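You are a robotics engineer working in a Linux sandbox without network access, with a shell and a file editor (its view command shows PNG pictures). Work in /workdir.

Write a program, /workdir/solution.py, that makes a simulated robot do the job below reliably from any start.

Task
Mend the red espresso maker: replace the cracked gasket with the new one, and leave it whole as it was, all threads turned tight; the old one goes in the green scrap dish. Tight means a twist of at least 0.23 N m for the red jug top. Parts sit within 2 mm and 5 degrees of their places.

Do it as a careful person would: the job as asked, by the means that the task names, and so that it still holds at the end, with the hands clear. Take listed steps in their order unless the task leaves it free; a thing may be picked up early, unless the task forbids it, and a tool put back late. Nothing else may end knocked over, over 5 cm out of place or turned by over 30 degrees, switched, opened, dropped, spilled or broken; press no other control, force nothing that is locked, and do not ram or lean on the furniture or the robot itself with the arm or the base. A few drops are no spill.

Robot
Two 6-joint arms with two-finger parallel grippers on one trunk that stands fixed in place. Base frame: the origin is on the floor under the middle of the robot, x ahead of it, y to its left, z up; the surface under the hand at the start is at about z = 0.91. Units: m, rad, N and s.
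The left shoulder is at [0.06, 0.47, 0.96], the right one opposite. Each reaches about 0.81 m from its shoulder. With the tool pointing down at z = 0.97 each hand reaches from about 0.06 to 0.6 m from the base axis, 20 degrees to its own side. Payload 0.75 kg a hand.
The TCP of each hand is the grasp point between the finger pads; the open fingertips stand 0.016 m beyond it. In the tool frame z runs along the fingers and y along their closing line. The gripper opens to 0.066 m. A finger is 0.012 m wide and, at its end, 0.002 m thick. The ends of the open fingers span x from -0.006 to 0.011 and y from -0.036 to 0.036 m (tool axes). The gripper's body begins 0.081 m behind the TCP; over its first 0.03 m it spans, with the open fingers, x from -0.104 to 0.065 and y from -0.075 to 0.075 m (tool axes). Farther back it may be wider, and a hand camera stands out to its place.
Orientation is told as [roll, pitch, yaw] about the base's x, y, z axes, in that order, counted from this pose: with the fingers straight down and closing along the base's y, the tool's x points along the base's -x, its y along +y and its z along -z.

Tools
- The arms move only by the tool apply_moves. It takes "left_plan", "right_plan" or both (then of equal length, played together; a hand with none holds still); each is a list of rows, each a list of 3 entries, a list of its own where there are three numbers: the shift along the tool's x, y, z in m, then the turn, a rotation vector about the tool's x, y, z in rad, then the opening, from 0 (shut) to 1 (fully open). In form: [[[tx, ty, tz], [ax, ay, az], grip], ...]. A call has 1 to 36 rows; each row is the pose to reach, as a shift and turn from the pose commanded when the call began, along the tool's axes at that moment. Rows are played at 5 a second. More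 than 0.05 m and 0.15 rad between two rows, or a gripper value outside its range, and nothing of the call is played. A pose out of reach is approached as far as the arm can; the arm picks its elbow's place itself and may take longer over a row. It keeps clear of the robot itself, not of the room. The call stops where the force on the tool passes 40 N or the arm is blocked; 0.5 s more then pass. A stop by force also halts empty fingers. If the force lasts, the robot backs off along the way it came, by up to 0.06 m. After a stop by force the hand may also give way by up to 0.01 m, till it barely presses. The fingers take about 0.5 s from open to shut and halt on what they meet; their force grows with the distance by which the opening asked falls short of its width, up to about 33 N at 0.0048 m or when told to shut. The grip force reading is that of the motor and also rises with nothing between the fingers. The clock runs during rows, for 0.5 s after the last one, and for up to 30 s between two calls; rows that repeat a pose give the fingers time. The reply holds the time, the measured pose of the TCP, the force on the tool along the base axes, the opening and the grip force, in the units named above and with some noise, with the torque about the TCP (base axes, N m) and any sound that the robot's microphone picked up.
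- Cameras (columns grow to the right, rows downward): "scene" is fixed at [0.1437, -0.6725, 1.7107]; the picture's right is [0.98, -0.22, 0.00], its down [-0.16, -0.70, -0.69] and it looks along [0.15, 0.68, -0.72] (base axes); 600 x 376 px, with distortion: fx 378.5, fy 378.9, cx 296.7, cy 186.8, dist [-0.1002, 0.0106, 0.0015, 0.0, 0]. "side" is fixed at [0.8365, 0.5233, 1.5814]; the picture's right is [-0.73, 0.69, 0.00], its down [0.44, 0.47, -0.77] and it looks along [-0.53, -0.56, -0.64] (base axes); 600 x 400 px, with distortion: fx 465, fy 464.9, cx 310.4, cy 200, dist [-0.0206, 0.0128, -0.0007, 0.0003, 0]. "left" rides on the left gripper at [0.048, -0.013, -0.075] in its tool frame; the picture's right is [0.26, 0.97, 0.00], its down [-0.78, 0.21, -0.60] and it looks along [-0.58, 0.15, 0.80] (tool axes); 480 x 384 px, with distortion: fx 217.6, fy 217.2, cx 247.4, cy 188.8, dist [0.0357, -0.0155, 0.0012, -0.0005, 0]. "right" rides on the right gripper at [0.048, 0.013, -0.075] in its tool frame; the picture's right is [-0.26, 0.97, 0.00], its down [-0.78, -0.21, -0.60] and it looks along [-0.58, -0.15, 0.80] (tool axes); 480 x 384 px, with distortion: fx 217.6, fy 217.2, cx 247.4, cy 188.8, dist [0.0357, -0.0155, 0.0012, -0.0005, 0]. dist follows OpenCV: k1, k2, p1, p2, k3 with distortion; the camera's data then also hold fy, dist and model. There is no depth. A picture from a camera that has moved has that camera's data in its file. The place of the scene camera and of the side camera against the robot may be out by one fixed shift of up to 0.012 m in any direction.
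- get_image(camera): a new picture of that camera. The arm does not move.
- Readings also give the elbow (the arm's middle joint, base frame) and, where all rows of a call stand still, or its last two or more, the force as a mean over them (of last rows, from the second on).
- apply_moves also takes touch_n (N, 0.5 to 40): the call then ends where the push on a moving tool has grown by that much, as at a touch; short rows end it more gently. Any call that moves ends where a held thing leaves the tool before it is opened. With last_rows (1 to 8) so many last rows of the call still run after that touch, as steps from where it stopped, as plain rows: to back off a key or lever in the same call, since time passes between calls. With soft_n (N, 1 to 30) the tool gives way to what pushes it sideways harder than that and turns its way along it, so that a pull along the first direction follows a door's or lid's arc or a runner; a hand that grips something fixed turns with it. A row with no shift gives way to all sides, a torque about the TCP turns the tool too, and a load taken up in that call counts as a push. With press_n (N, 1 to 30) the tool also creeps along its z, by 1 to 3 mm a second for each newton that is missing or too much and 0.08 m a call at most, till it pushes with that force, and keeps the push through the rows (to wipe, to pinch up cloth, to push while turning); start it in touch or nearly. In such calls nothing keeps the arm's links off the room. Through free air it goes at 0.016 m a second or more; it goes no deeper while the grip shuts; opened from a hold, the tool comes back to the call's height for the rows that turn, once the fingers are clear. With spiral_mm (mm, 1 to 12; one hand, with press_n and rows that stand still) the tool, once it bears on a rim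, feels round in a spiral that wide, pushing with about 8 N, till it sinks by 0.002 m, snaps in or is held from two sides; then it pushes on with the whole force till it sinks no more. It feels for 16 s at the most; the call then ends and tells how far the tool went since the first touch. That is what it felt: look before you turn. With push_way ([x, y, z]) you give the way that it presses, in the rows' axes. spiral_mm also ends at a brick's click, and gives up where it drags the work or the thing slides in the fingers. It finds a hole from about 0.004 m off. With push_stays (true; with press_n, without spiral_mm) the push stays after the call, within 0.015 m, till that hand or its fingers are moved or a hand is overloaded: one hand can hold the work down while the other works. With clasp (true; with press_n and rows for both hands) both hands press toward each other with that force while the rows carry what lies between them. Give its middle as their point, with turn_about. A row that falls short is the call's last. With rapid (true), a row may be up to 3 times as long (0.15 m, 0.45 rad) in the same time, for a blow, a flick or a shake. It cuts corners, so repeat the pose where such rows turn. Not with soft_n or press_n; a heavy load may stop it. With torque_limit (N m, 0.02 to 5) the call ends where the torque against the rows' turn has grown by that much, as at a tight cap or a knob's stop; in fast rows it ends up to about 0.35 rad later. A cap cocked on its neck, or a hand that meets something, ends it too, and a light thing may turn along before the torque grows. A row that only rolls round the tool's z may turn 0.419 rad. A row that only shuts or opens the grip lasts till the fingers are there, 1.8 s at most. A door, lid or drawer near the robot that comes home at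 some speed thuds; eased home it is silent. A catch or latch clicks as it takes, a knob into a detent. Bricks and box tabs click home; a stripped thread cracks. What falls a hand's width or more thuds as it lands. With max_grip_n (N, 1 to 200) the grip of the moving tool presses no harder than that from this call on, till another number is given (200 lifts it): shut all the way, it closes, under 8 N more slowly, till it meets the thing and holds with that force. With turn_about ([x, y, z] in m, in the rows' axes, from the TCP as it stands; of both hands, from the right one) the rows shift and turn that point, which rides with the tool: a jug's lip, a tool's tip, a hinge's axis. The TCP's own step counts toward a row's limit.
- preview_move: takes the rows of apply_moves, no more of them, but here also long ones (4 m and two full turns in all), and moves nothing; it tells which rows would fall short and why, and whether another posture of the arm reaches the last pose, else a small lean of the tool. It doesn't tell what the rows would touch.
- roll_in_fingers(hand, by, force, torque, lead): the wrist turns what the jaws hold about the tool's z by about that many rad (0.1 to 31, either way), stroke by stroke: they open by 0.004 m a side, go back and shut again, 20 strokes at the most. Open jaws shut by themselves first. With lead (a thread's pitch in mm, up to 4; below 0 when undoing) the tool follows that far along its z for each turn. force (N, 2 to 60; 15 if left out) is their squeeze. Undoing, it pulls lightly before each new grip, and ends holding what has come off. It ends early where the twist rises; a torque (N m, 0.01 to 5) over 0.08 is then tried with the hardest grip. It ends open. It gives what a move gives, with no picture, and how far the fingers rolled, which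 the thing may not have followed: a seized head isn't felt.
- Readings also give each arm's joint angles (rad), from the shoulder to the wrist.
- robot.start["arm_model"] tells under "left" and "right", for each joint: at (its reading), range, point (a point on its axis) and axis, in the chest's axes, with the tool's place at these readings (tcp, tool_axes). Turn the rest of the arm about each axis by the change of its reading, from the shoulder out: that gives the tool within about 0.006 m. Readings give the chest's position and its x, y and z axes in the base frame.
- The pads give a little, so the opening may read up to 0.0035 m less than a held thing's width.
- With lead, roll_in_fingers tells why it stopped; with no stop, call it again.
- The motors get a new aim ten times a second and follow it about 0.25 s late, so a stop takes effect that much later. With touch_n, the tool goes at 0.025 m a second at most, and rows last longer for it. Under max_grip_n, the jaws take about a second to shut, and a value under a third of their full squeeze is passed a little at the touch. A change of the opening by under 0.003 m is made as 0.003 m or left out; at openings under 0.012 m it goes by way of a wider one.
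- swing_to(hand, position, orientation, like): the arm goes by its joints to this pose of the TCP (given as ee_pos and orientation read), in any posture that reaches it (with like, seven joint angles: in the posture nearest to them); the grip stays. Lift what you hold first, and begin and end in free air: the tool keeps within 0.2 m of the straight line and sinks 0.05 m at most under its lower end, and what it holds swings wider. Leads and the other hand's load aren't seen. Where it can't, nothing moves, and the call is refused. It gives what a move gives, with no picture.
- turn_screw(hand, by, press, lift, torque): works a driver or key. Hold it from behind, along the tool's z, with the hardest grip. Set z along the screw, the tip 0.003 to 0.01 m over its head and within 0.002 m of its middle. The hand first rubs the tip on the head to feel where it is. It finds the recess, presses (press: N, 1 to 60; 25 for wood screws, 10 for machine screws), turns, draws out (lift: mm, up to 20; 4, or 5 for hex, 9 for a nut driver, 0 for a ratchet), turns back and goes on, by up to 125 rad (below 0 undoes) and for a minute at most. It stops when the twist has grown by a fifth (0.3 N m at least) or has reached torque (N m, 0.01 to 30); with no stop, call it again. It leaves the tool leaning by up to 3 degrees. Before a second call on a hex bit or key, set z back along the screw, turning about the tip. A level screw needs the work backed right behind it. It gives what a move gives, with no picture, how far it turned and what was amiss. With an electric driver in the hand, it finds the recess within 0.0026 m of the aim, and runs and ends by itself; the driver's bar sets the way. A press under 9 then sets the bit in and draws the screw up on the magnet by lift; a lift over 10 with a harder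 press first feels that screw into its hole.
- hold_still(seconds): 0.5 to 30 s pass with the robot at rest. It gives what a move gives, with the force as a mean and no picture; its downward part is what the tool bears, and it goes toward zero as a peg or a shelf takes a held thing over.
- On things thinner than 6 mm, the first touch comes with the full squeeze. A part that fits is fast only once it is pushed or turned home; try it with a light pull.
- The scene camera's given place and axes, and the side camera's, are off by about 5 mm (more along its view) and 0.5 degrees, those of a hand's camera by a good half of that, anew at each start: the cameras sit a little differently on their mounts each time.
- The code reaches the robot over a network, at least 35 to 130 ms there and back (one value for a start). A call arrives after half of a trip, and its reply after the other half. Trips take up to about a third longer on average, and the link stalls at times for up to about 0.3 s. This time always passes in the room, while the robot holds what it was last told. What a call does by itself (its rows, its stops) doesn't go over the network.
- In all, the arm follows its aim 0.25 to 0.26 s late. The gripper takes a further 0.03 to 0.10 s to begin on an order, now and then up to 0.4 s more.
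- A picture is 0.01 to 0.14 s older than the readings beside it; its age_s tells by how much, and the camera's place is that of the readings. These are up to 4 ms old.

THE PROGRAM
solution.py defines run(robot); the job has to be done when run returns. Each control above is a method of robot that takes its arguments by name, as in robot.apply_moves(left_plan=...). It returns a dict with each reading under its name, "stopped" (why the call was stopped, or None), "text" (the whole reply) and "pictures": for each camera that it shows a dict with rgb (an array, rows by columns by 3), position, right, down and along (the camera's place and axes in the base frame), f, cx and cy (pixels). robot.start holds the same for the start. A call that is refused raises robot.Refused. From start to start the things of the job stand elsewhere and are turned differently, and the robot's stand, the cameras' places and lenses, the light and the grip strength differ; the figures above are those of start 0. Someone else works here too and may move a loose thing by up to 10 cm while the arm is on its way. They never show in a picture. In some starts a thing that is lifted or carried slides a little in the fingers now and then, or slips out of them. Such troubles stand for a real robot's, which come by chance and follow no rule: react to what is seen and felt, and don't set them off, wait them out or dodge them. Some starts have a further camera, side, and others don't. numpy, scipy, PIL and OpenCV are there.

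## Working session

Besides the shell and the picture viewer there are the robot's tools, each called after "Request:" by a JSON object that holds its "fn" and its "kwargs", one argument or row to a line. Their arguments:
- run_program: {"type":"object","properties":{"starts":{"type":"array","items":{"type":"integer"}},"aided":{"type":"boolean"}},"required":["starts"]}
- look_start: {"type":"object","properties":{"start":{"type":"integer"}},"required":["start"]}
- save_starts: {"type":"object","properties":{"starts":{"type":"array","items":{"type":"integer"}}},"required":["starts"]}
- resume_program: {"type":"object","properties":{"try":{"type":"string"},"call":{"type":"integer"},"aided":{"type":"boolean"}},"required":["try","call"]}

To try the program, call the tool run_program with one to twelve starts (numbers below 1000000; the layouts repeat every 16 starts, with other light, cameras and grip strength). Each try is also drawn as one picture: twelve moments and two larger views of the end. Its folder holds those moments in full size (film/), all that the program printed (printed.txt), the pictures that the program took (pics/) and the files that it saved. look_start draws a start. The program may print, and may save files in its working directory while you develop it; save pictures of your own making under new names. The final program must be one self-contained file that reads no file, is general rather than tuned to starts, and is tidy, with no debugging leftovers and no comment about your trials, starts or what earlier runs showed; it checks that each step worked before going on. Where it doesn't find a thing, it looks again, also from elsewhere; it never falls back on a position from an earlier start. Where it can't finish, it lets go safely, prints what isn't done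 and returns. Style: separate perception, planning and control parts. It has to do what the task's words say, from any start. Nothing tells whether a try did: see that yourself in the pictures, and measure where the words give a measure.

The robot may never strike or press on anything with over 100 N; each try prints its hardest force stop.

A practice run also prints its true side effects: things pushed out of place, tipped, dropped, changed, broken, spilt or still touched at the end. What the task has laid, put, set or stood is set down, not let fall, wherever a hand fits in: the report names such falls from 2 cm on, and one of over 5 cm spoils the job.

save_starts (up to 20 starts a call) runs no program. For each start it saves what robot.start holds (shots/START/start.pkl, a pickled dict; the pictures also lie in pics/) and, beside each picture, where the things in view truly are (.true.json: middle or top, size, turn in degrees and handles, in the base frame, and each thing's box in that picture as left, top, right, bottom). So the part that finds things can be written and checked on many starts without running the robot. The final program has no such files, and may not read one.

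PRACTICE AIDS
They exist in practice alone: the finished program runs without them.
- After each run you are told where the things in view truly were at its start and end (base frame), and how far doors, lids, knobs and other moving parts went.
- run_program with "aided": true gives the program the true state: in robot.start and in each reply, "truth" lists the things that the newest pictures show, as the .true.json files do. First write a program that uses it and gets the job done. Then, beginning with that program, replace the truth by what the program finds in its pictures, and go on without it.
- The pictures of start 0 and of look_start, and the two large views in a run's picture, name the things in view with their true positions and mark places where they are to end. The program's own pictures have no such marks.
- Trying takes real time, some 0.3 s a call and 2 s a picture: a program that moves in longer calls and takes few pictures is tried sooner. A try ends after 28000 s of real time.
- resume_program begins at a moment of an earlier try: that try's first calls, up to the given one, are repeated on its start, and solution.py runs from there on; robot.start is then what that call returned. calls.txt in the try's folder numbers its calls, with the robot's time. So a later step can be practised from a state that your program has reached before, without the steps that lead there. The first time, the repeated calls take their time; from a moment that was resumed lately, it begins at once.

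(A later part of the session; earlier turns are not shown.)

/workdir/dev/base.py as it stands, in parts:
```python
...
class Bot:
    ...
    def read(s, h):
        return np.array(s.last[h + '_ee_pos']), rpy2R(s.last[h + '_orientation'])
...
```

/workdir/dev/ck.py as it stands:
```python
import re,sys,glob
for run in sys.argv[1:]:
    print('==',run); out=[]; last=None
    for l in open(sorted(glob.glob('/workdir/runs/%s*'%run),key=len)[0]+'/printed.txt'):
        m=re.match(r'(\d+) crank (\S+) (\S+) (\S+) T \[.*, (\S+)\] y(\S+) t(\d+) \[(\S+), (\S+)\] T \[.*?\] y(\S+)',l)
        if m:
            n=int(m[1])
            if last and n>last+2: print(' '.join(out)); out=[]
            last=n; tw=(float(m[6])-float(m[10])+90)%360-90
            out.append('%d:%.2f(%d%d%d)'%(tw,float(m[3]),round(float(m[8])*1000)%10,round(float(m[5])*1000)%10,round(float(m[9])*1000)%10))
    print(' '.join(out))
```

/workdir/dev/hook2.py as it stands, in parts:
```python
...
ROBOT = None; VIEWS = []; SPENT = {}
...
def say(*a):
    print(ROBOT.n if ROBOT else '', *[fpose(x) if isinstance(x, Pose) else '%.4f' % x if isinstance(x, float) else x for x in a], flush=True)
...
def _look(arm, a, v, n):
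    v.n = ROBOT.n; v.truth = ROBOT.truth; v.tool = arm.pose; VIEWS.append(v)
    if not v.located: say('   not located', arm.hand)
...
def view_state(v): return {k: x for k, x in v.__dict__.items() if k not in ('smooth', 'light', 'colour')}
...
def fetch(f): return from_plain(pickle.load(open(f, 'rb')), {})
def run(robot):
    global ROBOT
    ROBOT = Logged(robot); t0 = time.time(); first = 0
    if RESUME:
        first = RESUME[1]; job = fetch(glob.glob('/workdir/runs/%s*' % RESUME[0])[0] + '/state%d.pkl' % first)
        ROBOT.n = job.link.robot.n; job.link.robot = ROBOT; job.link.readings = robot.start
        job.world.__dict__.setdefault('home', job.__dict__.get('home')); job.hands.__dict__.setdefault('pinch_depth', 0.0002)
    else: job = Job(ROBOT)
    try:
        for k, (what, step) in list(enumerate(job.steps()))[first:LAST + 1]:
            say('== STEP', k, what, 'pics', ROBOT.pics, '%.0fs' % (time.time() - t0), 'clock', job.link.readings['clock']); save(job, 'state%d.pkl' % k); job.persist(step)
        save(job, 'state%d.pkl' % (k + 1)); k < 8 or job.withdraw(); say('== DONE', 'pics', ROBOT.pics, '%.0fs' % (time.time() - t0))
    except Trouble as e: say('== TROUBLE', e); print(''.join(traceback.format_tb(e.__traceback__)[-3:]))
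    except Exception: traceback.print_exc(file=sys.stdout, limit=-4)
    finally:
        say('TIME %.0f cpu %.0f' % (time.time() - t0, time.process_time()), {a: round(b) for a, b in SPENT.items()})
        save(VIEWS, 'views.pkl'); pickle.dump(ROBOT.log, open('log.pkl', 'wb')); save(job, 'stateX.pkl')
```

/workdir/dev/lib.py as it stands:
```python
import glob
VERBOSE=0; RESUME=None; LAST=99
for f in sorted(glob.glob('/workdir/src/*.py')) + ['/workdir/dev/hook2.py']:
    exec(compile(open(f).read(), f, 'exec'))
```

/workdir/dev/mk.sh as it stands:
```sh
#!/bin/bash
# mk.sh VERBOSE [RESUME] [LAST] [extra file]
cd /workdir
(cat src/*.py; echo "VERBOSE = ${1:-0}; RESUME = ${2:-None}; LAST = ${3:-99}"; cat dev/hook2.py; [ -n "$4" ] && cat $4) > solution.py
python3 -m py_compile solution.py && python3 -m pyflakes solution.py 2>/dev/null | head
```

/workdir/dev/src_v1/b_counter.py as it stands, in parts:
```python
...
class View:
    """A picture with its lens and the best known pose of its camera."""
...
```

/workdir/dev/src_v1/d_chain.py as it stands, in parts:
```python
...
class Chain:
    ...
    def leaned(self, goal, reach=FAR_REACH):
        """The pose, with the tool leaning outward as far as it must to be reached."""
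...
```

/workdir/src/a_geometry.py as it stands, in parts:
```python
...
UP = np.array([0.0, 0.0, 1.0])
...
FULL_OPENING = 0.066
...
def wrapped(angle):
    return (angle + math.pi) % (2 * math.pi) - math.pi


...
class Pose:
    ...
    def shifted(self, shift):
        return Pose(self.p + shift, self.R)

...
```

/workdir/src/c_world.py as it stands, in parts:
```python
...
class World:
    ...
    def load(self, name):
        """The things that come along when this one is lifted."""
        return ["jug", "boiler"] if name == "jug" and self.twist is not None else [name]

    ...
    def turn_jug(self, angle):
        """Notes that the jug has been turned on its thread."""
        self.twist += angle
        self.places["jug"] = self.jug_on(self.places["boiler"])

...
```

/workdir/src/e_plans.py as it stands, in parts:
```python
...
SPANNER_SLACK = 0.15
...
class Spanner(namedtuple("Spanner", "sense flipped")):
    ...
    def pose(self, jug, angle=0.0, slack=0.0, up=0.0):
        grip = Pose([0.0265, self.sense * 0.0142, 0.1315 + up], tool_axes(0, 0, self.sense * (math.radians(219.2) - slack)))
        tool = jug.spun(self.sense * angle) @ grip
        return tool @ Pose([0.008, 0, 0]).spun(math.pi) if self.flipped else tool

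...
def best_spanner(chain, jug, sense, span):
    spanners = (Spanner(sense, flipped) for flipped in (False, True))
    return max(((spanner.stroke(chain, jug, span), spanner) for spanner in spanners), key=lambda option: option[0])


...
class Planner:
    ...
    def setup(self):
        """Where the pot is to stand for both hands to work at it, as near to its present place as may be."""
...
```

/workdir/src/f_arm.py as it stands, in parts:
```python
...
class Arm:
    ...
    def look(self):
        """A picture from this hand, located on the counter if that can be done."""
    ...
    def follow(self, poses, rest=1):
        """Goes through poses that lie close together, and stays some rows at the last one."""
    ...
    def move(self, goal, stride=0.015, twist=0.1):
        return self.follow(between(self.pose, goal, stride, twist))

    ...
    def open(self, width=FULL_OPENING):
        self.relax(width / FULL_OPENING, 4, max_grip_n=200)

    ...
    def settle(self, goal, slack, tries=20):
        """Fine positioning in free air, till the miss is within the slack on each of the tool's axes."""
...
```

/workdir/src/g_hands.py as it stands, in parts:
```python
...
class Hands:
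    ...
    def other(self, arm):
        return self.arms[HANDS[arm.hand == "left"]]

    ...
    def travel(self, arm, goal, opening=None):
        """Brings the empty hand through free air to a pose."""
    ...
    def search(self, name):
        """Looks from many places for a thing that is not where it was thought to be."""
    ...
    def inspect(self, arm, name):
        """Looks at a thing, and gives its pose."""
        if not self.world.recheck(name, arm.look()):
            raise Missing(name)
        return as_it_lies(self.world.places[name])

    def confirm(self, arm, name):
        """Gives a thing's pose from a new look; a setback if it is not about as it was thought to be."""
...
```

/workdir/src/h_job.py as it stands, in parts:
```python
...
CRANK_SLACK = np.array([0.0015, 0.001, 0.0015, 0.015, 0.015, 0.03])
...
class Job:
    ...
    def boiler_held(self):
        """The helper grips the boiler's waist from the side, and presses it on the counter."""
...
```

```bash
cd /workdir; python3 dev/ck.py 043_start1 043_start2 043_start5 043_start6 043_start11 043_start14 042_start3 042_start4; ls runs/043_start2; tail -5 runs/043_start2/calls.txt; grep -h VERDICT runs/043*/printed.txt
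```

```text
== 043_start1
6:0.35(937) 14:0.24(937) 21:0.20(037) 29:0.04(037) 46:0.07(037) 63:0.05(047) 73:0.03(047)
53:0.17(037) 49:0.20(037) 43:0.25(937) 38:0.29(937) 37:0.37(937) 34:0.32(936) 33:0.34(937) 33:0.38(937) 33:0.48(937) 33:0.54(937) 33:0.69(937)
36:0.37(937) 42:0.26(037) 49:0.17(037)
== 043_start2
4:0.39(937) 12:0.22(037) 19:0.17(037) 27:0.06(037) 46:0.01(037) 61:0.07(047) 71:0.17(047)
48:0.04(037) 42:0.05(037) 37:0.09(037) 31:0.09(936) 25:0.01(936) 19:0.08(936) 15:0.13(936) 15:0.52(937) 16:0.56(936)
24:0.11(936) 31:0.08(936) 38:0.04(037)
== 043_start5
7:0.30(937) 13:0.30(037) 20:0.26(037) 28:0.07(037) 45:0.14(037) 62:0.13(047) 72:0.09(047)
47:0.06(037) 40:0.03(037) 35:0.04(037) 29:0.06(936) 24:0.07(936) 18:0.11(936) 12:0.07(936) 6:0.05(936) 1:0.08(936) -5:0.09(936) -11:0.05(936) -16:0.09(926) -22:0.15(926) -27:0.21(926) -29:0.42(926) -30:0.56(926)
-28:0.31(926) -20:0.12(926) -12:0.06(936)
== 043_start6
6:0.28(937) 13:0.16(937) 20:0.23(037) 27:0.14(037) 45:0.08(037) 62:0.15(047) 72:0.06(047)
49:0.19(037) 42:0.12(037) 39:0.27(937) 36:0.09(937) 30:0.10(936) 24:0.04(936) 19:0.12(936) 13:0.11(936) 6:0.08(936) 1:0.12(936) -5:0.09(936) -10:0.04(926) -16:0.08(926) -20:0.17(926) -24:0.31(926) -25:0.41(926) -25:0.52(926) -26:0.56(926)
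-23:0.35(926) -15:0.13(926) -8:0.16(936)
== 043_start11
5:0.33(937) 13:0.24(037) 20:0.13(037) 29:0.07(037) 45:0.13(037) 62:0.10(047) 72:0.08(047)
59:0.02(037) 54:0.02(037) 46:0.03(037) 41:0.03(037) 35:0.06(937) 31:0.07(936) 25:0.05(936) 19:0.08(936) 15:0.20(936) 14:0.50(936) 15:0.59(936)
23:0.09(936) 30:0.09(936) 37:0.08(937)
== 043_start14
6:0.31(937) 14:0.17(037) 21:0.10(037) 28:0.08(037) 45:0.14(037) 63:0.05(047) 72:0.11(047)
52:0.07(037) 48:0.05(037) 38:0.05(037) 35:0.02(936) 30:0.05(936) 26:0.10(936) 20:0.06(936) 15:0.06(936) 8:0.05(936) 3:0.03(936) -2:0.05(936) -10:0.04(926) -14:0.05(926) -18:0.15(926) -23:0.28(926) -24:0.34(926) -25:0.52(926) -26:0.57(926)
-17:0.18(926) -10:0.08(926) -3:0.14(936)
== 042_start3
6:0.32(037) 14:0.24(037) 21:0.21(037) 29:0.09(037) 46:0.02(037) 63:0.11(047) 72:0.14(047)
50:0.16(037) 33:0.01(936) 28:0.58(936)
== 042_start4
7:0.24(937) 14:0.15(037) 21:0.20(037) 30:0.03(037) 46:0.04(037) 63:0.06(047) 73:0.08(047)
51:0.17(037) 43:0.11(037) 39:0.32(937) 38:0.53(937) 39:0.64(937)
calls.txt
film
film.png
log.pkl
pics
printed.txt
solution.py
state0.pkl
state1.pkl
state2.pkl
state3.pkl
state4.pkl
state5.pkl
state6.pkl
state7.pkl
state8.pkl
state9.pkl
stateX.pkl
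views.pkl
423 782.0 s apply_moves
424 783.5 s apply_moves
425 787.6 s apply_moves
426 789.3 s swing_to
427 793.3 s swing_to
385 VERDICT T [0.37, 0.126, 1.013] y-34.0 t0 [0.959, 1.066] T [0.379, 0.119, 0.939] y-67.0 t0 [0.91, 0.968] T [0.38, 0.12, 0.971] y-62.0 t0 [0.969, 0.973]  T [0.442, 0.407, 0.916] y-78.0 t0 [0.914, 0.917] T [0.441, 0.405, 0.919] y-58.0 t0 [0.91, 0.928]
376 VERDICT T [0.371, 0.397, 1.013] y-139.0 t0 [0.959, 1.066] T [0.362, 0.39, 0.939] y-154.0 t0 [0.91, 0.968] T [0.362, 0.39, 0.971] y-54.0 t0 [0.969, 0.973]  T [0.37, 0.251, 0.916] y-177.0 t0 [0.914, 0.917] T [0.367, 0.252, 0.919] y97.0 t0 [0.91, 0.928]
491 VERDICT T [0.405, 0.114, 1.012] y-99.0 t0 [0.959, 1.066] T [0.403, 0.102, 0.939] y-73.0 t0 [0.91, 0.968] T [0.404, 0.102, 0.971] y-52.0 t0 [0.969, 0.973]   T [0.509, 0.399, 0.919] y-81.0 t0 [0.91, 0.928]
386 VERDICT T [0.364, 0.201, 1.013] y-117.0 t0 [0.959, 1.066] T [0.358, 0.191, 0.939] y-133.0 t0 [0.91, 0.968] T [0.359, 0.191, 0.971] y-9.0 t0 [0.969, 0.973]  T [0.371, 0.356, 0.916] y-150.0 t0 [0.914, 0.917] T [0.364, 0.348, 0.919] y-105.0 t0 [0.91, 0.928]
464 VERDICT T [0.357, 0.059, 1.012] y-94.0 t0 [0.959, 1.066] T [0.355, 0.048, 0.939] y-64.0 t0 [0.91, 0.968] T [0.355, 0.048, 0.971] y-52.0 t0 [0.969, 0.973]  T [0.46, 0.187, 0.916] y-56.0 t0 [0.914, 0.917] T [0.461, 0.187, 0.919] y-12.0 t0 [0.91, 0.928]
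386 VERDICT T [0.355, 0.208, 1.012] y-147.0 t0 [0.959, 1.066] T [0.345, 0.202, 0.939] y-121.0 t0 [0.91, 0.968] T [0.345, 0.202, 0.971] y-17.0 t0 [0.969, 0.973]  T [0.341, 0.379, 0.916] y-158.0 t0 [0.914, 0.917] T [0.339, 0.379, 0.919] y178.0 t0 [0.91, 0.928]
```

```bash
cd /workdir; cat runs/043_start2/printed.txt | cut -c1-220 | sed -n '/STEP 6/,$p'; python3 - <<'E'
import json,glob
print(open(glob.glob('shots/0/pics/*scene*.true.json')[0]).read()[:3000])
E
```

```text
259 == STEP 6 put the jug back pics 53 1703s clock 412.6000
261 valve (350.7 191.5 h0.0 t0.0 y20) None
261 carry jug left True (350.7 191.5 h6.0 t0.0 y-126)
284    settle True 9 [ 0.1 -0.1  0. ] mm [ 0.2  0.1 -0. ] deg
286 jug height 0.0008
290 == STEP 7 screw the jug tight pics 60 2195s clock 525.8000
303 twirl -4.5761 0.1316 -0.0034
315 twirl -4.5761 0.1328 -0.0031
320 valve (348.8 191.0 h0.0 t0.0 y16) 55.3741
320 setup left (348.8 191.0 h0.0 t0.0 y16) 42.0000
340 holder 0.0627
352 crank 0.1000 0.0408 0.0627 T [0.354, 0.201, 1.013] y-116.0 t0 [0.96, 1.067] T [0.349, 0.192, 0.939] y-164.0 t0 [0.91, 0.968]
353 crank 0.2000 0.0496 0.0627 T [0.355, 0.201, 1.013] y-122.0 t0 [0.96, 1.067] T [0.349, 0.191, 0.939] y-164.0 t0 [0.91, 0.968]
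354 crank 0.3000 0.0943 0.0627 T [0.356, 0.2, 1.013] y-127.0 t0 [0.96, 1.067] T [0.349, 0.191, 0.939] y-164.0 t0 [0.91, 0.968]
355 crank 0.4000 0.0892 0.0627 T [0.357, 0.199, 1.013] y-133.0 t0 [0.959, 1.066] T [0.349, 0.191, 0.939] y-164.0 t0 [0.91, 0.968]
356 crank 0.5000 0.0083 0.0627 T [0.358, 0.198, 1.013] y-139.0 t0 [0.959, 1.066] T [0.349, 0.191, 0.939] y-164.0 t0 [0.91, 0.968]
357 crank 0.6000 0.0843 0.0627 T [0.359, 0.197, 1.013] y-145.0 t0 [0.959, 1.066] T [0.349, 0.191, 0.939] y-164.0 t0 [0.91, 0.968]
358 crank 0.7000 0.1315 0.0627 T [0.359, 0.197, 1.013] y-149.0 t0 [0.959, 1.066] T [0.349, 0.191, 0.939] y-164.0 t0 [0.91, 0.968]
359 crank 0.8000 0.5169 0.0624 T [0.36, 0.196, 1.013] y-152.0 t0 [0.959, 1.067] T [0.35, 0.19, 0.939] y-167.0 t0 [0.91, 0.968]
360 crank 0.8400 0.5604 0.0620 T [0.36, 0.194, 1.013] y-154.0 t0 [0.959, 1.066] T [0.35, 0.19, 0.939] y-170.0 t0 [0.91, 0.968]
365 tight 0.5604 10.0891 0.0004
365 == STEP 8 stand the pot where it stood pics 72 3017s clock 687.5000
365 carry jug left True (356.9 190.3 h0.0 t0.0 y64)
382 jug height 0.0002
386 VERDICT T [0.364, 0.201, 1.013] y-117.0 t0 [0.959, 1.066] T [0.358, 0.191, 0.939] y-133.0 t0 [0.91, 0.968] T [0.359, 0.191, 0.971] y-9.0 t0 [0.969, 0.973]  T [0.371, 0.356, 0.916] y-150.0 t0 [0.914, 0.917] T [0.364, 
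386 == LOOSENING TEST
386 setup left (357.1 190.5 h0.0 t0.0 y52) 78.0000
407 holder 0.0627
419 crank 0.1200 0.1083 0.0624 T [0.361, 0.201, 1.013] y-109.0 t0 [0.959, 1.066] T [0.358, 0.19, 0.939] y-133.0 t0 [0.91, 0.968]
420 crank 0.2400 0.0817 0.0624 T [0.36, 0.201, 1.013] y-102.0 t0 [0.959, 1.066] T [0.358, 0.19, 0.939] y-133.0 t0 [0.91, 0.968]
421 crank 0.3600 0.0400 0.0624 T [0.359, 0.201, 1.013] y-95.0 t0 [0.96, 1.067] T [0.357, 0.19, 0.939] y-133.0 t0 [0.91, 0.968]
427 == DONE pics 83 3255s
427 TIME 3255 cpu 210 {'swing_to': 178, 'get_image': 176, 'apply_moves': 1614}
{"time_s": 0.0, "things": [{"name": "two-cup boiler", "centre": [0.379, 0.115, 0.939], "size": [0.077, 0.077, 0.058], "yaw": -136.0, "tilt": 0, "foot_top_z": [0.91, 0.968], "box": [304, 163, 329, 182]}, {"name": "new gasket", "centre": [0.442, -0.023, 0.932], "size": [0.057, 0.057, 0.004], "yaw": -96.0, "tilt": 0, "foot_top_z": [0.93, 0.933], "box": [341, 191, 361, 208]}, {"name": "red jug top", "centre": [0.387, 0.123, 1.013], "size": [0.117, 0.074, 0.107], "yaw": -136.0, "tilt": 0, "foot_top_z": [0.959, 1.066], "box": [305, 131, 331, 170]}, {"name": "scrap", "top": [0.485, 0.299, 0.914], "size": [0.104, 0.094], "yaw": 148.0}, {"name": "green scrap dish", "centre": [0.485, 0.299, 0.919], "size": [0.11, 0.1, 0.018], "yaw": 148.0, "tilt": 0, "foot_top_z": [0.91, 0.928], "box": [314, 118, 351, 144]}, {"name": "spares box", "centre": [0.442, -0.023, 0.92], "size": [0.038, 0.085, 0.02], "yaw": -96.0, "tilt": 0, "foot_top_z": [0.91, 0.93], "box": [334, 193, 368, 210]}, {"name": "kitchen scale tare button", "centre": [0.664, 0.185, 0.929], "handles": [[0.664, 0.185, 0.931]], "moves": "slides", "axis": [0.0, 0.0, -1.0], "now": -0.0, "shut_open": [0.0, 0.002]}]}
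```

```bash
cd /workdir; cat > dev/gk.py <<'E'
import sys,glob,pickle,re
for run in sys.argv[1:]:
    d=sorted(glob.glob('/workdir/runs/%s*'%run),key=len)[0]
    log=pickle.load(open(d+'/log.pkl','rb'))
    txt=open(d+'/printed.txt').read()
    m=re.search(r'(\d+) == STEP 6',txt); lo=int(m[1]) if m else 0
    print('==',run); last=None
    for n,name,k,r in log:
        if n<lo or not r.get('truth'): continue
        T={t['name']:t for t in r['truth']}
        b=T.get('two-cup boiler'); 
        if not b: continue
        s=''
        for key in T:
            if any(w in key for w in ('jug','new gasket','plate','funnel')):
                t=T[key]
                if 'jug' in key: s+=' | jug y%d t%d %s %s'%((t['yaw']-b['yaw']+90)%360-90,t['tilt'],t['centre'][2],t['foot_top_z'])
                else: s+=' | %s d(%d %d) y%d t%d %s'%(key[:10],round((t['centre'][0]-b['centre'][0])*1000),round((t['centre'][1]-b['centre'][1])*1000),(t['yaw']-b['yaw'])%360,t['tilt'],t['foot_top_z'])
        if s!=last: print(n,name[:5],s)
        last=s
E
python3 dev/gk.py 043_start2 | cut -c1-200 | head -90
```

```text
== 043_start2
259 get_i  | two-cup fu d(1 0) y0 t0 [0.918, 0.971] | new gasket d(1 0) y124 t0 [0.969, 0.973] | filter pla d(1 0) y2 t0 [0.971, 0.977] | jug y99 t0 0.963 [0.91, 1.017]
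269 apply  | two-cup fu d(1 0) y0 t0 [0.918, 0.971] | new gasket d(1 0) y124 t0 [0.969, 0.973] | filter pla d(1 0) y2 t0 [0.971, 0.977] | jug y99 t0 0.964 [0.91, 1.017]
270 apply  | two-cup fu d(1 0) y0 t0 [0.918, 0.971] | new gasket d(1 0) y124 t0 [0.969, 0.973] | filter pla d(1 0) y2 t0 [0.971, 0.977] | jug y160 t0 1.04 [0.987, 1.094]
271 apply  | two-cup fu d(1 0) y0 t0 [0.918, 0.971] | new gasket d(1 0) y124 t0 [0.969, 0.973] | filter pla d(1 0) y2 t0 [0.971, 0.977] | jug y213 t0 1.04 [0.986, 1.094]
273 apply  | two-cup fu d(1 0) y0 t0 [0.918, 0.971] | new gasket d(1 0) y124 t0 [0.969, 0.973] | filter pla d(1 0) y2 t0 [0.971, 0.977] | jug y213 t1 1.032 [0.978, 1.086]
274 apply  | two-cup fu d(1 0) y0 t0 [0.918, 0.971] | new gasket d(1 0) y124 t0 [0.969, 0.973] | filter pla d(1 0) y2 t0 [0.971, 0.977] | jug y213 t0 1.032 [0.978, 1.086]
276 apply  | two-cup fu d(1 0) y0 t0 [0.918, 0.971] | new gasket d(1 0) y124 t0 [0.969, 0.973] | filter pla d(1 0) y2 t0 [0.971, 0.977] | jug y213 t0 1.033 [0.979, 1.087]
277 apply  | two-cup fu d(1 0) y0 t0 [0.918, 0.971] | new gasket d(1 0) y124 t0 [0.969, 0.973] | filter pla d(1 0) y2 t0 [0.971, 0.977] | jug y213 t0 1.032 [0.978, 1.086]
278 apply  | two-cup fu d(1 0) y0 t0 [0.918, 0.971] | new gasket d(1 0) y124 t0 [0.969, 0.973] | filter pla d(1 0) y2 t0 [0.971, 0.977] | jug y213 t0 1.033 [0.979, 1.086]
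279 apply  | two-cup fu d(1 0) y0 t0 [0.918, 0.971] | new gasket d(1 0) y124 t0 [0.969, 0.973] | filter pla d(1 0) y2 t0 [0.971, 0.977] | jug y213 t1 1.033 [0.979, 1.088]
281 apply  | two-cup fu d(1 0) y0 t0 [0.918, 0.971] | new gasket d(1 0) y124 t0 [0.969, 0.973] | filter pla d(1 0) y2 t0 [0.971, 0.977] | jug y213 t0 1.034 [0.98, 1.088]
282 apply  | two-cup fu d(1 0) y0 t0 [0.918, 0.971] | new gasket d(1 0) y124 t0 [0.969, 0.973] | filter pla d(1 0) y2 t0 [0.971, 0.977] | jug y213 t1 1.034 [0.98, 1.088]
285 apply  | two-cup fu d(1 -1) y1 t0 [0.918, 0.972] | new gasket d(0 0) y124 t0 [0.969, 0.973] | filter pla d(0 0) y2 t0 [0.971, 0.977] | jug y213 t1 1.019 [0.965, 1.073]
287 apply  | two-cup fu d(1 -1) y1 t0 [0.918, 0.971] | new gasket d(0 -1) y124 t0 [0.969, 0.973] | filter pla d(1 -1) y2 t0 [0.971, 0.977] | jug y213 t0 1.019 [0.965, 1.073]
303 apply  | two-cup fu d(1 -1) y1 t0 [0.918, 0.971] | new gasket d(0 0) y124 t0 [0.969, 0.973] | filter pla d(1 0) y2 t0 [0.971, 0.977] | jug y-46 t0 1.016 [0.963, 1.07]
314 apply  | two-cup fu d(1 -1) y1 t0 [0.918, 0.971] | new gasket d(1 0) y124 t0 [0.969, 0.973] | filter pla d(1 0) y2 t0 [0.971, 0.977] | jug y-46 t0 1.016 [0.962, 1.07]
315 apply  | two-cup fu d(1 -1) y0 t0 [0.918, 0.971] | new gasket d(1 0) y123 t0 [0.969, 0.973] | filter pla d(1 0) y2 t0 [0.971, 0.977] | jug y54 t0 1.013 [0.96, 1.067]
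316 apply  | two-cup fu d(1 0) y1 t0 [0.918, 0.971] | new gasket d(1 0) y124 t0 [0.969, 0.973] | filter pla d(2 0) y3 t0 [0.971, 0.977] | jug y55 t0 1.013 [0.96, 1.067]
322 get_i  | new gasket d(1 0) y124 t0 [0.969, 0.973] | jug y55 t0 1.013 [0.96, 1.067]
334 apply  | new gasket d(1 0) y123 t0 [0.969, 0.973] | jug y54 t0 1.013 [0.96, 1.067]
341 apply  | new gasket d(0 -1) y123 t0 [0.969, 0.973] | jug y54 t0 1.013 [0.96, 1.067]
342 swing  | new gasket d(0 0) y123 t0 [0.969, 0.973] | jug y54 t0 1.013 [0.96, 1.067]
343 swing  | new gasket d(1 0) y123 t0 [0.969, 0.973] | jug y54 t0 1.013 [0.96, 1.067]
349 apply  | new gasket d(1 -1) y123 t0 [0.969, 0.973] | jug y54 t0 1.013 [0.96, 1.067]
351 apply  | new gasket d(1 -1) y123 t0 [0.969, 0.973] | jug y53 t0 1.013 [0.96, 1.067]
352 apply  | new gasket d(1 -1) y123 t0 [0.969, 0.973] | jug y48 t0 1.013 [0.96, 1.067]
353 apply  | new gasket d(1 0) y123 t0 [0.969, 0.973] | jug y42 t0 1.013 [0.96, 1.067]
354 apply  | new gasket d(1 0) y123 t0 [0.969, 0.973] | jug y37 t0 1.013 [0.96, 1.067]
355 apply  | new gasket d(1 0) y123 t0 [0.969, 0.973] | jug y31 t0 1.013 [0.959, 1.066]
356 apply  | new gasket d(1 0) y123 t0 [0.969, 0.973] | jug y25 t0 1.013 [0.959, 1.066]
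357 apply  | new gasket d(1 0) y123 t0 [0.969, 0.973] | jug y19 t0 1.013 [0.959, 1.066]
358 apply  | new gasket d(1 0) y123 t0 [0.969, 0.973] | jug y15 t0 1.013 [0.959, 1.066]
359 apply  | new gasket d(1 0) y123 t0 [0.969, 0.973] | jug y15 t0 1.013 [0.959, 1.067]
360 apply  | new gasket d(1 -1) y124 t0 [0.969, 0.973] | jug y16 t0 1.013 [0.959, 1.066]
361 apply  | new gasket d(1 0) y124 t0 [0.969, 0.973] | jug y16 t0 1.013 [0.959, 1.066]
362 apply  | new gasket d(0 0) y124 t0 [0.969, 0.973] | jug y16 t0 1.013 [0.959, 1.066]
364 apply  | new gasket d(1 0) y123 t0 [0.969, 0.973] | jug y15 t0 1.013 [0.959, 1.066]
376 apply  | new gasket d(1 0) y124 t0 [0.977, 0.981] | jug y16 t0 1.021 [0.967, 1.075]
378 apply  | new gasket d(1 0) y124 t0 [0.972, 0.976] | jug y16 t0 1.016 [0.962, 1.07]
380 apply  | new gasket d(0 0) y123 t0 [0.974, 0.978] | jug y15 t0 1.018 [0.965, 1.072]
381 apply  | new gasket d(1 1) y124 t0 [0.969, 0.973] | jug y16 t0 1.013 [0.959, 1.067]
383 apply  | new gasket d(1 0) y124 t0 [0.969, 0.973] | jug y16 t0 1.013 [0.959, 1.066]
413 apply  | new gasket d(1 1) y124 t0 [0.969, 0.973] | jug y16 t0 1.013 [0.959, 1.066]
414 apply  | new gasket d(1 0) y124 t0 [0.969, 0.973] | jug y16 t0 1.013 [0.959, 1.066]
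418 apply  | new gasket d(0 0) y124 t0 [0.969, 0.973] | jug y16 t0 1.013 [0.959, 1.067]
419 apply  | new gasket d(0 0) y124 t0 [0.969, 0.973] | jug y24 t0 1.013 [0.959, 1.066]
420 apply  | new gasket d(0 0) y124 t0 [0.969, 0.973] | jug y31 t0 1.013 [0.959, 1.066]
421 apply  | new gasket d(1 0) y124 t0 [0.969, 0.973] | jug y38 t0 1.013 [0.96, 1.067]
424 apply  | new gasket d(0 0) y124 t0 [0.969, 0.973] | jug y38 t0 1.013 [0.96, 1.067]
```

```bash
cd /workdir; cat dev/vw.py; ls runs/043_start2/pics | tail -30; ls runs/043_start2/film; python3 dev/vw.py 043_start2 330 365 1.3 3
```

```text
exec(open('/workdir/dev/lib.py').read())
def rundir(run): return sorted(glob.glob('/workdir/runs/%s*' % run))[-1]
def views(run): return fetch(rundir(run) + '/views.pkl')
def state(run, k='X'): return fetch(rundir(run) + '/state%s.pkl' % k)
def draw(v, sets=(), scale=2, crop=None, gamma=0.7):
    im = (255 * (v.rgb / 255.) ** gamma).astype(np.uint8)
    im = cv2.resize(im, None, fx=scale, fy=scale, interpolation=cv2.INTER_CUBIC)
    for pts, col in sets:
        for u in v.project(np.asarray(pts).reshape(-1, 3)):
            if abs(u).max() < 5000: cv2.circle(im, tuple(((u + 0.5) * scale - 0.5).round().astype(int).tolist()), 1, col, -1)
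    if crop is not None:
        c = ((v.project(crop[0]) + 0.5) * scale).astype(int); h = crop[1]
        im = cv2.copyMakeBorder(im, 2 * h, 2 * h, 2 * h, 2 * h, cv2.BORDER_CONSTANT)[c[1] + h:c[1] + 3 * h, c[0] + h:c[0] + 3 * h].copy()
    cv2.putText(im, '%s %s' % (getattr(v, 'n', ''), v.camera), (4, 14), 0, 0.5, (255, 255, 0), 1)
    return im
def sheet(ims, cols, out='/workdir/pics/m.png'):
    h = max(i.shape[0] for i in ims); w = max(i.shape[1] for i in ims)
    M = np.zeros((h * ((len(ims) + cols - 1) // cols), w * cols, 3), np.uint8)
    for k, i in enumerate(ims): M[k // cols * h:k // cols * h + i.shape[0], k % cols * w:k % cols * w + i.shape[1]] = i
    cv2.imwrite(out, M[..., ::-1])
if __name__ == '__main__' and len(sys.argv) > 2 and sys.argv[0].endswith('vw.py'):
    lo, hi = int(sys.argv[2]), int(sys.argv[3]); vs = [v for v in views(sys.argv[1]) if lo <= v.n <= hi]
    sheet([draw(v, scale=float(sys.argv[4]) if len(sys.argv) > 4 else 1) for v in vs], min(len(vs), int(sys.argv[5]) if len(sys.argv) > 5 else 4))
379_right.json
379_right.png
392_left.json
392_left.png
395_left.json
395_left.png
413_left.json
413_left.png
418_left.json
418_left.png
421_left.json
421_left.png
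425_left.json
425_left.png
431_left.json
431_left.png
435_left.json
435_left.png
437_right.json
437_right.png
440_right.json
440_right.png
444_right.json
444_right.png
448_right.json
448_right.png
461_left.json
461_left.png
465_left.json
465_left.png
00_0s.png
01_36s.png
02_62s.png
03_98s.png
04_122s.png
05_170s.png
06_215s.png
07_298s.png
08_397s.png
09_606s.png
10_710s.png
11_793s.png
```

View /workdir/pics/m.png

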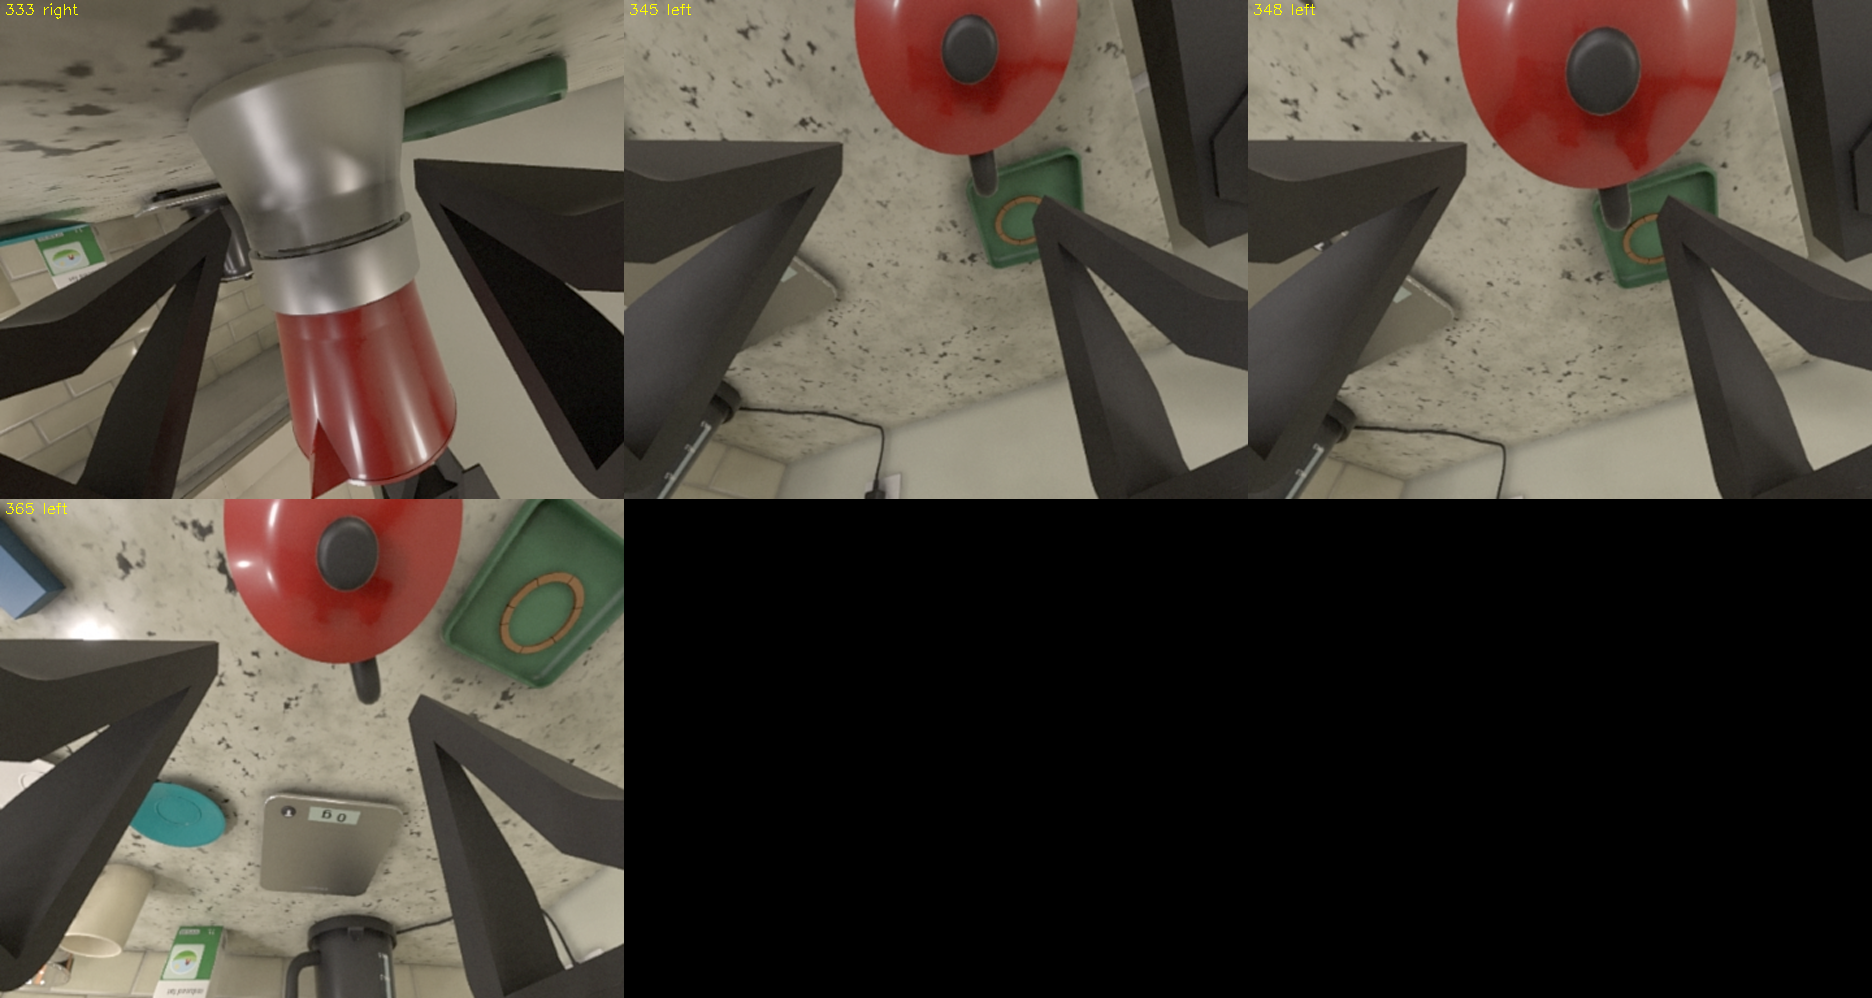

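```bash
cd /workdir; python3 - <<'E'
s=open('dev/hook2.py').read()
s=s.replace("""    if RESUME:
        first = RESUME[1]; job = fetch(glob.glob('/workdir/runs/%s*' % RESUME[0])[0] + '/state%d.pkl' % first)
""","""    if RESUME and robot.start['clock'] > 1:
        import re
        for f in sorted(glob.glob('/workdir/runs/*/printed.txt')):
            for m in re.finditer(r'== STEP (\\d+) .* clock (\\S+)', open(f).read()):
                if abs(float(m[2]) - robot.start['clock']) < 0.01 and (RESUME == 'auto' or f.split('/')[3] in RESUME): first, folder = int(m[1]), f[:-12]
        print('RESUMED', folder, first); job = fetch(folder + '/state%d.pkl' % first)
""")
s=s.replace("v.n = ROBOT.n; v.truth = ROBOT.truth; v.tool = arm.pose; VIEWS.append(v)","v.n = ROBOT.n; v.truth = ROBOT.truth; v.tool = arm.pose; c = View.__new__(View); c.__dict__.update(view_state(v)); VIEWS.append(c)")
open('dev/hook2.py','w').write(s)
E
cat > dev/x6.py <<'E'
def tw():
    T = {t['name']: t for t in ROBOT.truth}; j, b = T['red jug top'], T['two-cup boiler']
    return (j['yaw'] - b['yaw'] + 90) % 360 - 90, b['yaw'], j['foot_top_z'], j['centre'][2]
def fine(self, sense, span, limit, step=0.025, back=0):
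    world, hands, arm = self.world, self.hands, self.arms[self.setup.worker]
    jug = world.places["jug"]
    span, spanner = best_spanner(arm.chain, jug, sense, span)
    hands.travel(arm, arm.chain.leaned(spanner.pose(jug, 0, SPANNER_SLACK, 0.05)), FULL_OPENING)
    angle, torque = 0.0, 0.0; out = []
    for up in (0.022, 0.0):
        jug = hands.confirm(arm, "jug")
        goal = spanner.pose(jug, 0, SPANNER_SLACK, up)
        arm.move(goal, 0.005 + up / 4)
        arm.settle(goal, CRANK_SLACK)
    arm.move(spanner.pose(jug, 0, 0.05), twist=0.04); angle = -0.05
    while angle < span - 0.01 and torque < limit:
        arm.follow([spanner.pose(jug, angle + step * share) for share in (0.5, 1)])
        angle, torque = angle + step, arm.wrist_torque
        t = tw(); out.append('%d:%.2f[b%d]' % (t[0], torque, t[1]))
    say('FINE', sense, ' '.join(out), t[2:], hands.other(arm).opening)
    hands.other(arm).look()
    angle = max(0.0, angle + sense * wrapped(arm.pose.yaw - spanner.pose(jug, angle).yaw))
    world.turn_jug(sense * angle)
    up = max(0.0, arm.pose.height - spanner.pose(jug).height - 0.002)
    arm.move(spanner.pose(jug, angle, SPANNER_SLACK, up), twist=0.05)
    arm.move(arm.chain.leaned(arm.pose.shifted(UP * (0.04 - up))), 0.008)
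    hands.inspect(arm, 'jug')
def restore(self):
    with self.boiler_held():
        fine(self, 1, 0.6, 1.5)
        fine(self, -1, 1.3, 0.8)
        fine(self, 1, 0.6, 1.5)
        fine(self, -1, 1.3, 0.6)
Job.restore = restore
E
dev/mk.sh 0 '"auto"' 8 dev/x6.py; grep -h "STEP 8" runs/043_start{1,2,6,11}/printed.txt
```

```text
364 == STEP 8 stand the pot where it stood pics 69 2991s clock 631.5000
365 == STEP 8 stand the pot where it stood pics 72 3017s clock 687.5000
361 == STEP 8 stand the pot where it stood pics 69 3169s clock 715.6000
355 == STEP 8 stand the pot where it stood pics 70 3037s clock 634.2000
```

Request:
{"fn": "resume_program", "kwargs": {
  "try": "043_start2",
  "call": 365,
  "aided": true
}}

```text
start 2: the program crashed; ended at 688 s after 0 calls; force stops 0; side effects: none; picture: runs/044_start2/film.png
truly, at the start (base frame, m): two-cup boiler middle [0.358, 0.191, 0.939], turned -116.0 degrees; new gasket middle [0.386, -0.037, 0.932], turned -52.0 degrees; red jug top middle [0.363, 0.201, 1.013], turned -116.0 degrees; scrap top [0.364, 0.348, 0.914], turned -105.0 degrees; green scrap dish middle [0.364, 0.348, 0.919], turned -105.0 degrees; kitchen scale tare button middle [0.614, 0.185, 0.929], slid to -0.0 (shut 0.0, open 0.002); espresso cup middle [0.595, -0.27, 0.938], turned 150.0 degrees; pantry cupboard drawer middle [0.49, 0.285, 0.781], slid to 0.0 (shut 0.0, open 0.475); spares box middle [0.386, -0.037, 0.92], turned -52.0 degrees
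truly, at the end (base frame, m): two-cup boiler middle [0.349, 0.189, 0.939], turned -170.0 degrees; new gasket middle [0.35, 0.189, 0.971], turned -47.0 degrees; red jug top middle [0.36, 0.194, 1.013], turned -155.0 degrees; cracked gasket middle [0.371, 0.356, 0.916], turned -150.0 degrees; scrap top [0.364, 0.348, 0.914], turned -105.0 degrees; spares box middle [0.386, -0.038, 0.92], turned -53.0 degrees; green scrap dish middle [0.364, 0.348, 0.919], turned -105.0 degrees; kitchen scale tare button middle [0.614, 0.185, 0.929], slid to -0.0 (shut 0.0, open 0.002); pantry cupboard drawer middle [0.49, 0.285, 0.781], slid to 0.0 (shut 0.0, open 0.475); saucer middle [0.65, 0.05, 0.918], turned -90.0 degrees; kitchen scale middle [0.7, 0.24, 0.919], turned -90.0 degrees; top cutlery unit drawer middle [0.49, -0.148, 0.78], slid to 0.0 (shut 0.0, open 0.475); saucer middle [0.63, -0.09, 0.918], turned -90.0 degrees
truly, parts that move: kitchen scale tare button slides from 0 (shut) to 2 (open) mm: -0 at the start, -0 to -0 on the way, -0 at the end; pantry cupboard drawer slides from 0 (shut) to 475 (open) mm: 0 at the start, 0 to 0 on the way, 0 at the end; top cutlery unit drawer slides from 0 (shut) to 475 (open) mm: 0 at the start, 0 to 0 on the way, 0 at the end; second cutlery unit drawer slides from 0 (shut) to 475 (open) mm: 0 at the start, 0 to 0 on the way, 0 at the end
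Traceback (most recent call last):
  File "solution.py", line 2486, in run
    print('RESUMED', folder, first); job = fetch(folder + '/state%d.pkl' % first)
                     ^^^^^^
UnboundLocalError: cannot access local variable 'folder' where it is not associated with a value
```

Request:
{"fn": "resume_program", "kwargs": {
  "try": "043_start6",
  "call": 361,
  "aided": true
}}

```text
start 6: the program crashed; ended at 717 s after 0 calls; force stops 0; side effects: none; picture: runs/045_start6/film.png
truly, at the start (base frame, m): two-cup boiler middle [0.346, 0.201, 0.939], turned -146.0 degrees; new gasket middle [0.325, 0.072, 0.932], turned -80.0 degrees; red jug top middle [0.355, 0.207, 1.013], turned -146.0 degrees; scrap top [0.339, 0.379, 0.914], turned 178.0 degrees; green scrap dish middle [0.339, 0.379, 0.919], turned 178.0 degrees; spares box middle [0.325, 0.072, 0.92], turned -80.0 degrees
truly, at the end (base frame, m): two-cup boiler middle [0.336, 0.202, 0.939], turned 176.0 degrees; new gasket middle [0.336, 0.201, 0.971], turned -81.0 degrees; red jug top middle [0.346, 0.195, 1.012], turned 150.0 degrees; cracked gasket middle [0.341, 0.379, 0.916], turned -158.0 degrees; scrap top [0.339, 0.379, 0.914], turned 178.0 degrees; spares box middle [0.326, 0.072, 0.92], turned -80.0 degrees; green scrap dish middle [0.339, 0.379, 0.919], turned 178.0 degrees; kitchen scale tare button middle [0.614, 0.285, 0.929], slid to -0.0 (shut 0.0, open 0.002); saucer middle [0.65, 0.15, 0.918], turned -90.0 degrees; saucer middle [0.63, 0.01, 0.918], turned -90.0 degrees; top cutlery unit drawer middle [0.49, -0.048, 0.78], slid to 0.0 (shut 0.0, open 0.475); pantry cupboard drawer middle [0.49, 0.385, 0.781], slid to 0.0 (shut 0.0, open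 0.475); kitchen scale middle [0.7, 0.34, 0.919], turned -90.0 degrees; espresso cup middle [0.595, -0.17, 0.938], turned 150.0 degrees
truly, parts that move: kitchen scale tare button slides from 0 (shut) to 2 (open) mm: -0 at the start, -0 to -0 on the way, -0 at the end; pantry cupboard drawer slides from 0 (shut) to 475 (open) mm: 0 at the start, 0 to 0 on the way, 0 at the end; top cutlery unit drawer slides from 0 (shut) to 475 (open) mm: 0 at the start, 0 to 0 on the way, 0 at the end; second cutlery unit drawer slides from 0 (shut) to 475 (open) mm: 0 at the start, 0 to 0 on the way, 0 at the end
Traceback (most recent call last):
  File "solution.py", line 2486, in run
    print('RESUMED', folder, first); job = fetch(folder + '/state%d.pkl' % first)
                     ^^^^^^
UnboundLocalError: cannot access local variable 'folder' where it is not associated with a value
```

```bash
cd /workdir; python3 - <<'E'
s=open('dev/hook2.py').read()
s=s.replace("""                if abs(float(m[2]) - robot.start['clock']) < 0.01 and (RESUME == 'auto' or f.split('/')[3] in RESUME): first, folder = int(m[1]), f[:-12]
""","""                if -0.1 < robot.start['clock'] - float(m[2]) < 4 and f.split('/')[3] in RESUME: first, folder = int(m[1]), f[:-12]
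""")
open('dev/hook2.py','w').write(s)
E
dev/mk.sh 0 '("043_start2","043_start6","043_start1","043_start11")' 8 dev/x6.py; sed -n 365p runs/043_start2/calls.txt;  sed -n 364p runs/043_start1/calls.txt
```

```text
365 687.7 s get_image
364 631.7 s get_image
```

Request:
{"fn": "resume_program", "kwargs": {
  "try": "043_start2",
  "call": 365,
  "aided": true
}}

```text
start 2: the program ran to its end; ended at 934 s after 198 calls; force stops 0; side effects: none; picture: runs/046_start2/film.png
truly, at the start (base frame, m): two-cup boiler middle [0.358, 0.191, 0.939], turned -116.0 degrees; new gasket middle [0.386, -0.037, 0.932], turned -52.0 degrees; red jug top middle [0.363, 0.201, 1.013], turned -116.0 degrees; scrap top [0.364, 0.348, 0.914], turned -105.0 degrees; green scrap dish middle [0.364, 0.348, 0.919], turned -105.0 degrees; kitchen scale tare button middle [0.614, 0.185, 0.929], slid to -0.0 (shut 0.0, open 0.002); espresso cup middle [0.595, -0.27, 0.938], turned 150.0 degrees; pantry cupboard drawer middle [0.49, 0.285, 0.781], slid to 0.0 (shut 0.0, open 0.475); spares box middle [0.386, -0.037, 0.92], turned -52.0 degrees
truly, at the end (base frame, m): two-cup boiler middle [0.349, 0.185, 0.939], turned -176.0 degrees; red jug top middle [0.36, 0.188, 1.013], turned -161.0 degrees; cracked gasket middle [0.371, 0.356, 0.916], turned -150.0 degrees; scrap top [0.364, 0.348, 0.914], turned -105.0 degrees; green scrap dish middle [0.364, 0.348, 0.919], turned -105.0 degrees; espresso cup middle [0.595, -0.27, 0.938], turned 150.0 degrees
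truly, parts that move: kitchen scale tare button slides from 0 (shut) to 2 (open) mm: -0 at the start, -0 to -0 on the way, -0 at the end; pantry cupboard drawer slides from 0 (shut) to 475 (open) mm: 0 at the start, 0 to 0 on the way, 0 at the end; top cutlery unit drawer slides from 0 (shut) to 475 (open) mm: 0 at the start, 0 to 0 on the way, 0 at the end
RESUMED /workdir/runs/043_start2 8
365 == STEP 8 stand the pot where it stood pics 0 0s clock 687.7000
382 holder 0.0624
421 FINE 1 16:0.01[b-171] 16:0.11[b-171] 18:0.02[b-171] 19:0.09[b-171] 21:0.03[b-171] 22:0.05[b-171] 23:0.12[b-171] 25:0.07[b-171] 27:0.09[b-171] 28:0.07[b-171] 29:0.03[b-171] 31:0.04[b-171] 33:0.08[b-171] 34:0.09[b-171] 34:0.10[b-171] 36:0.10[b-171] 38:0.09[b-171] 39:0.09[b-171] 41:0.05[b-171] 43:0.09[b-171] 43:0.04[b-171] 44:0.20[b-171] 46:0.14[b-171] 47:0.13[b-171] 49:0.06[b-171] 51:0.06[b-171] ([0.96, 1.067], 1.013) 0.0620
470 FINE -1 51:0.06[b-171] 51:0.05[b-171] 49:0.03[b-171] 49:0.12[b-171] 48:0.04[b-171] 46:0.03[b-171] 43:0.05[b-171] 43:0.10[b-171] 40:0.02[b-171] 40:0.05[b-171] 37:0.10[b-171] 37:0.03[b-171] 34:0.08[b-171] 34:0.11[b-171] 33:0.04[b-171] 32:0.06[b-171] 30:0.12[b-171] 27:0.02[b-171] 27:0.03[b-171] 26:0.02[b-171] 24:0.07[b-171] 23:0.05[b-171] 20:0.04[b-171] 20:0.04[b-171] 18:0.09[b-171] 16:0.10[b-171] 15:0.11[b-171] 15:0.11[b-171] 15:0.18[b-171] 15:0.39[b-171] 15:0.47[b-172] 15:0.62[b-173] 15:0.66[b-174] 15:0.72[b-175] 15:0.80[b-176] ([0.959, 1.067], 1.013) 0.0620
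510 FINE 1 16:0.06[b-176] 16:0.21[b-176] 15:0.31[b-175] 18:0.14[b-175] 20:0.09[b-175] 21:0.12[b-175] 22:0.17[b-175] 24:0.12[b-175] 26:0.06[b-175] 28:0.04[b-175] 29:0.01[b-175] 30:0.08[b-175] 31:0.09[b-175] 33:0.06[b-175] 34:0.11[b-175] 35:0.14[b-175] 37:0.14[b-175] 38:0.13[b-175] 40:0.13[b-175] 41:0.13[b-175] 42:0.11[b-175] 44:0.10[b-175] 45:0.09[b-175] 47:0.14[b-175] 48:0.09[b-175] 49:0.13[b-175] ([0.96, 1.067], 1.013) 0.0620
555 FINE -1 49:0.01[b-175] 49:0.06[b-175] 47:0.10[b-175] 46:0.05[b-175] 46:0.06[b-175] 44:0.04[b-175] 43:0.05[b-175] 42:0.01[b-175] 40:0.02[b-175] 38:0.09[b-175] 36:0.08[b-175] 36:0.03[b-175] 35:0.04[b-175] 34:0.09[b-175] 33:0.02[b-175] 30:0.03[b-175] 29:0.10[b-175] 28:0.01[b-175] 26:0.06[b-175] 25:0.01[b-175] 23:0.06[b-175] 22:0.08[b-175] 20:0.03[b-175] 19:0.09[b-175] 19:0.06[b-175] 17:0.00[b-175] 15:0.03[b-175] 15:0.13[b-175] 15:0.27[b-175] 15:0.48[b-175] 15:0.63[b-176] ([0.959, 1.067], 1.013) 0.0620
563 == DONE pics 20 926s
563 TIME 926 cpu 13 {'swing_to': 90, 'get_image': 31, 'apply_moves': 793}
```

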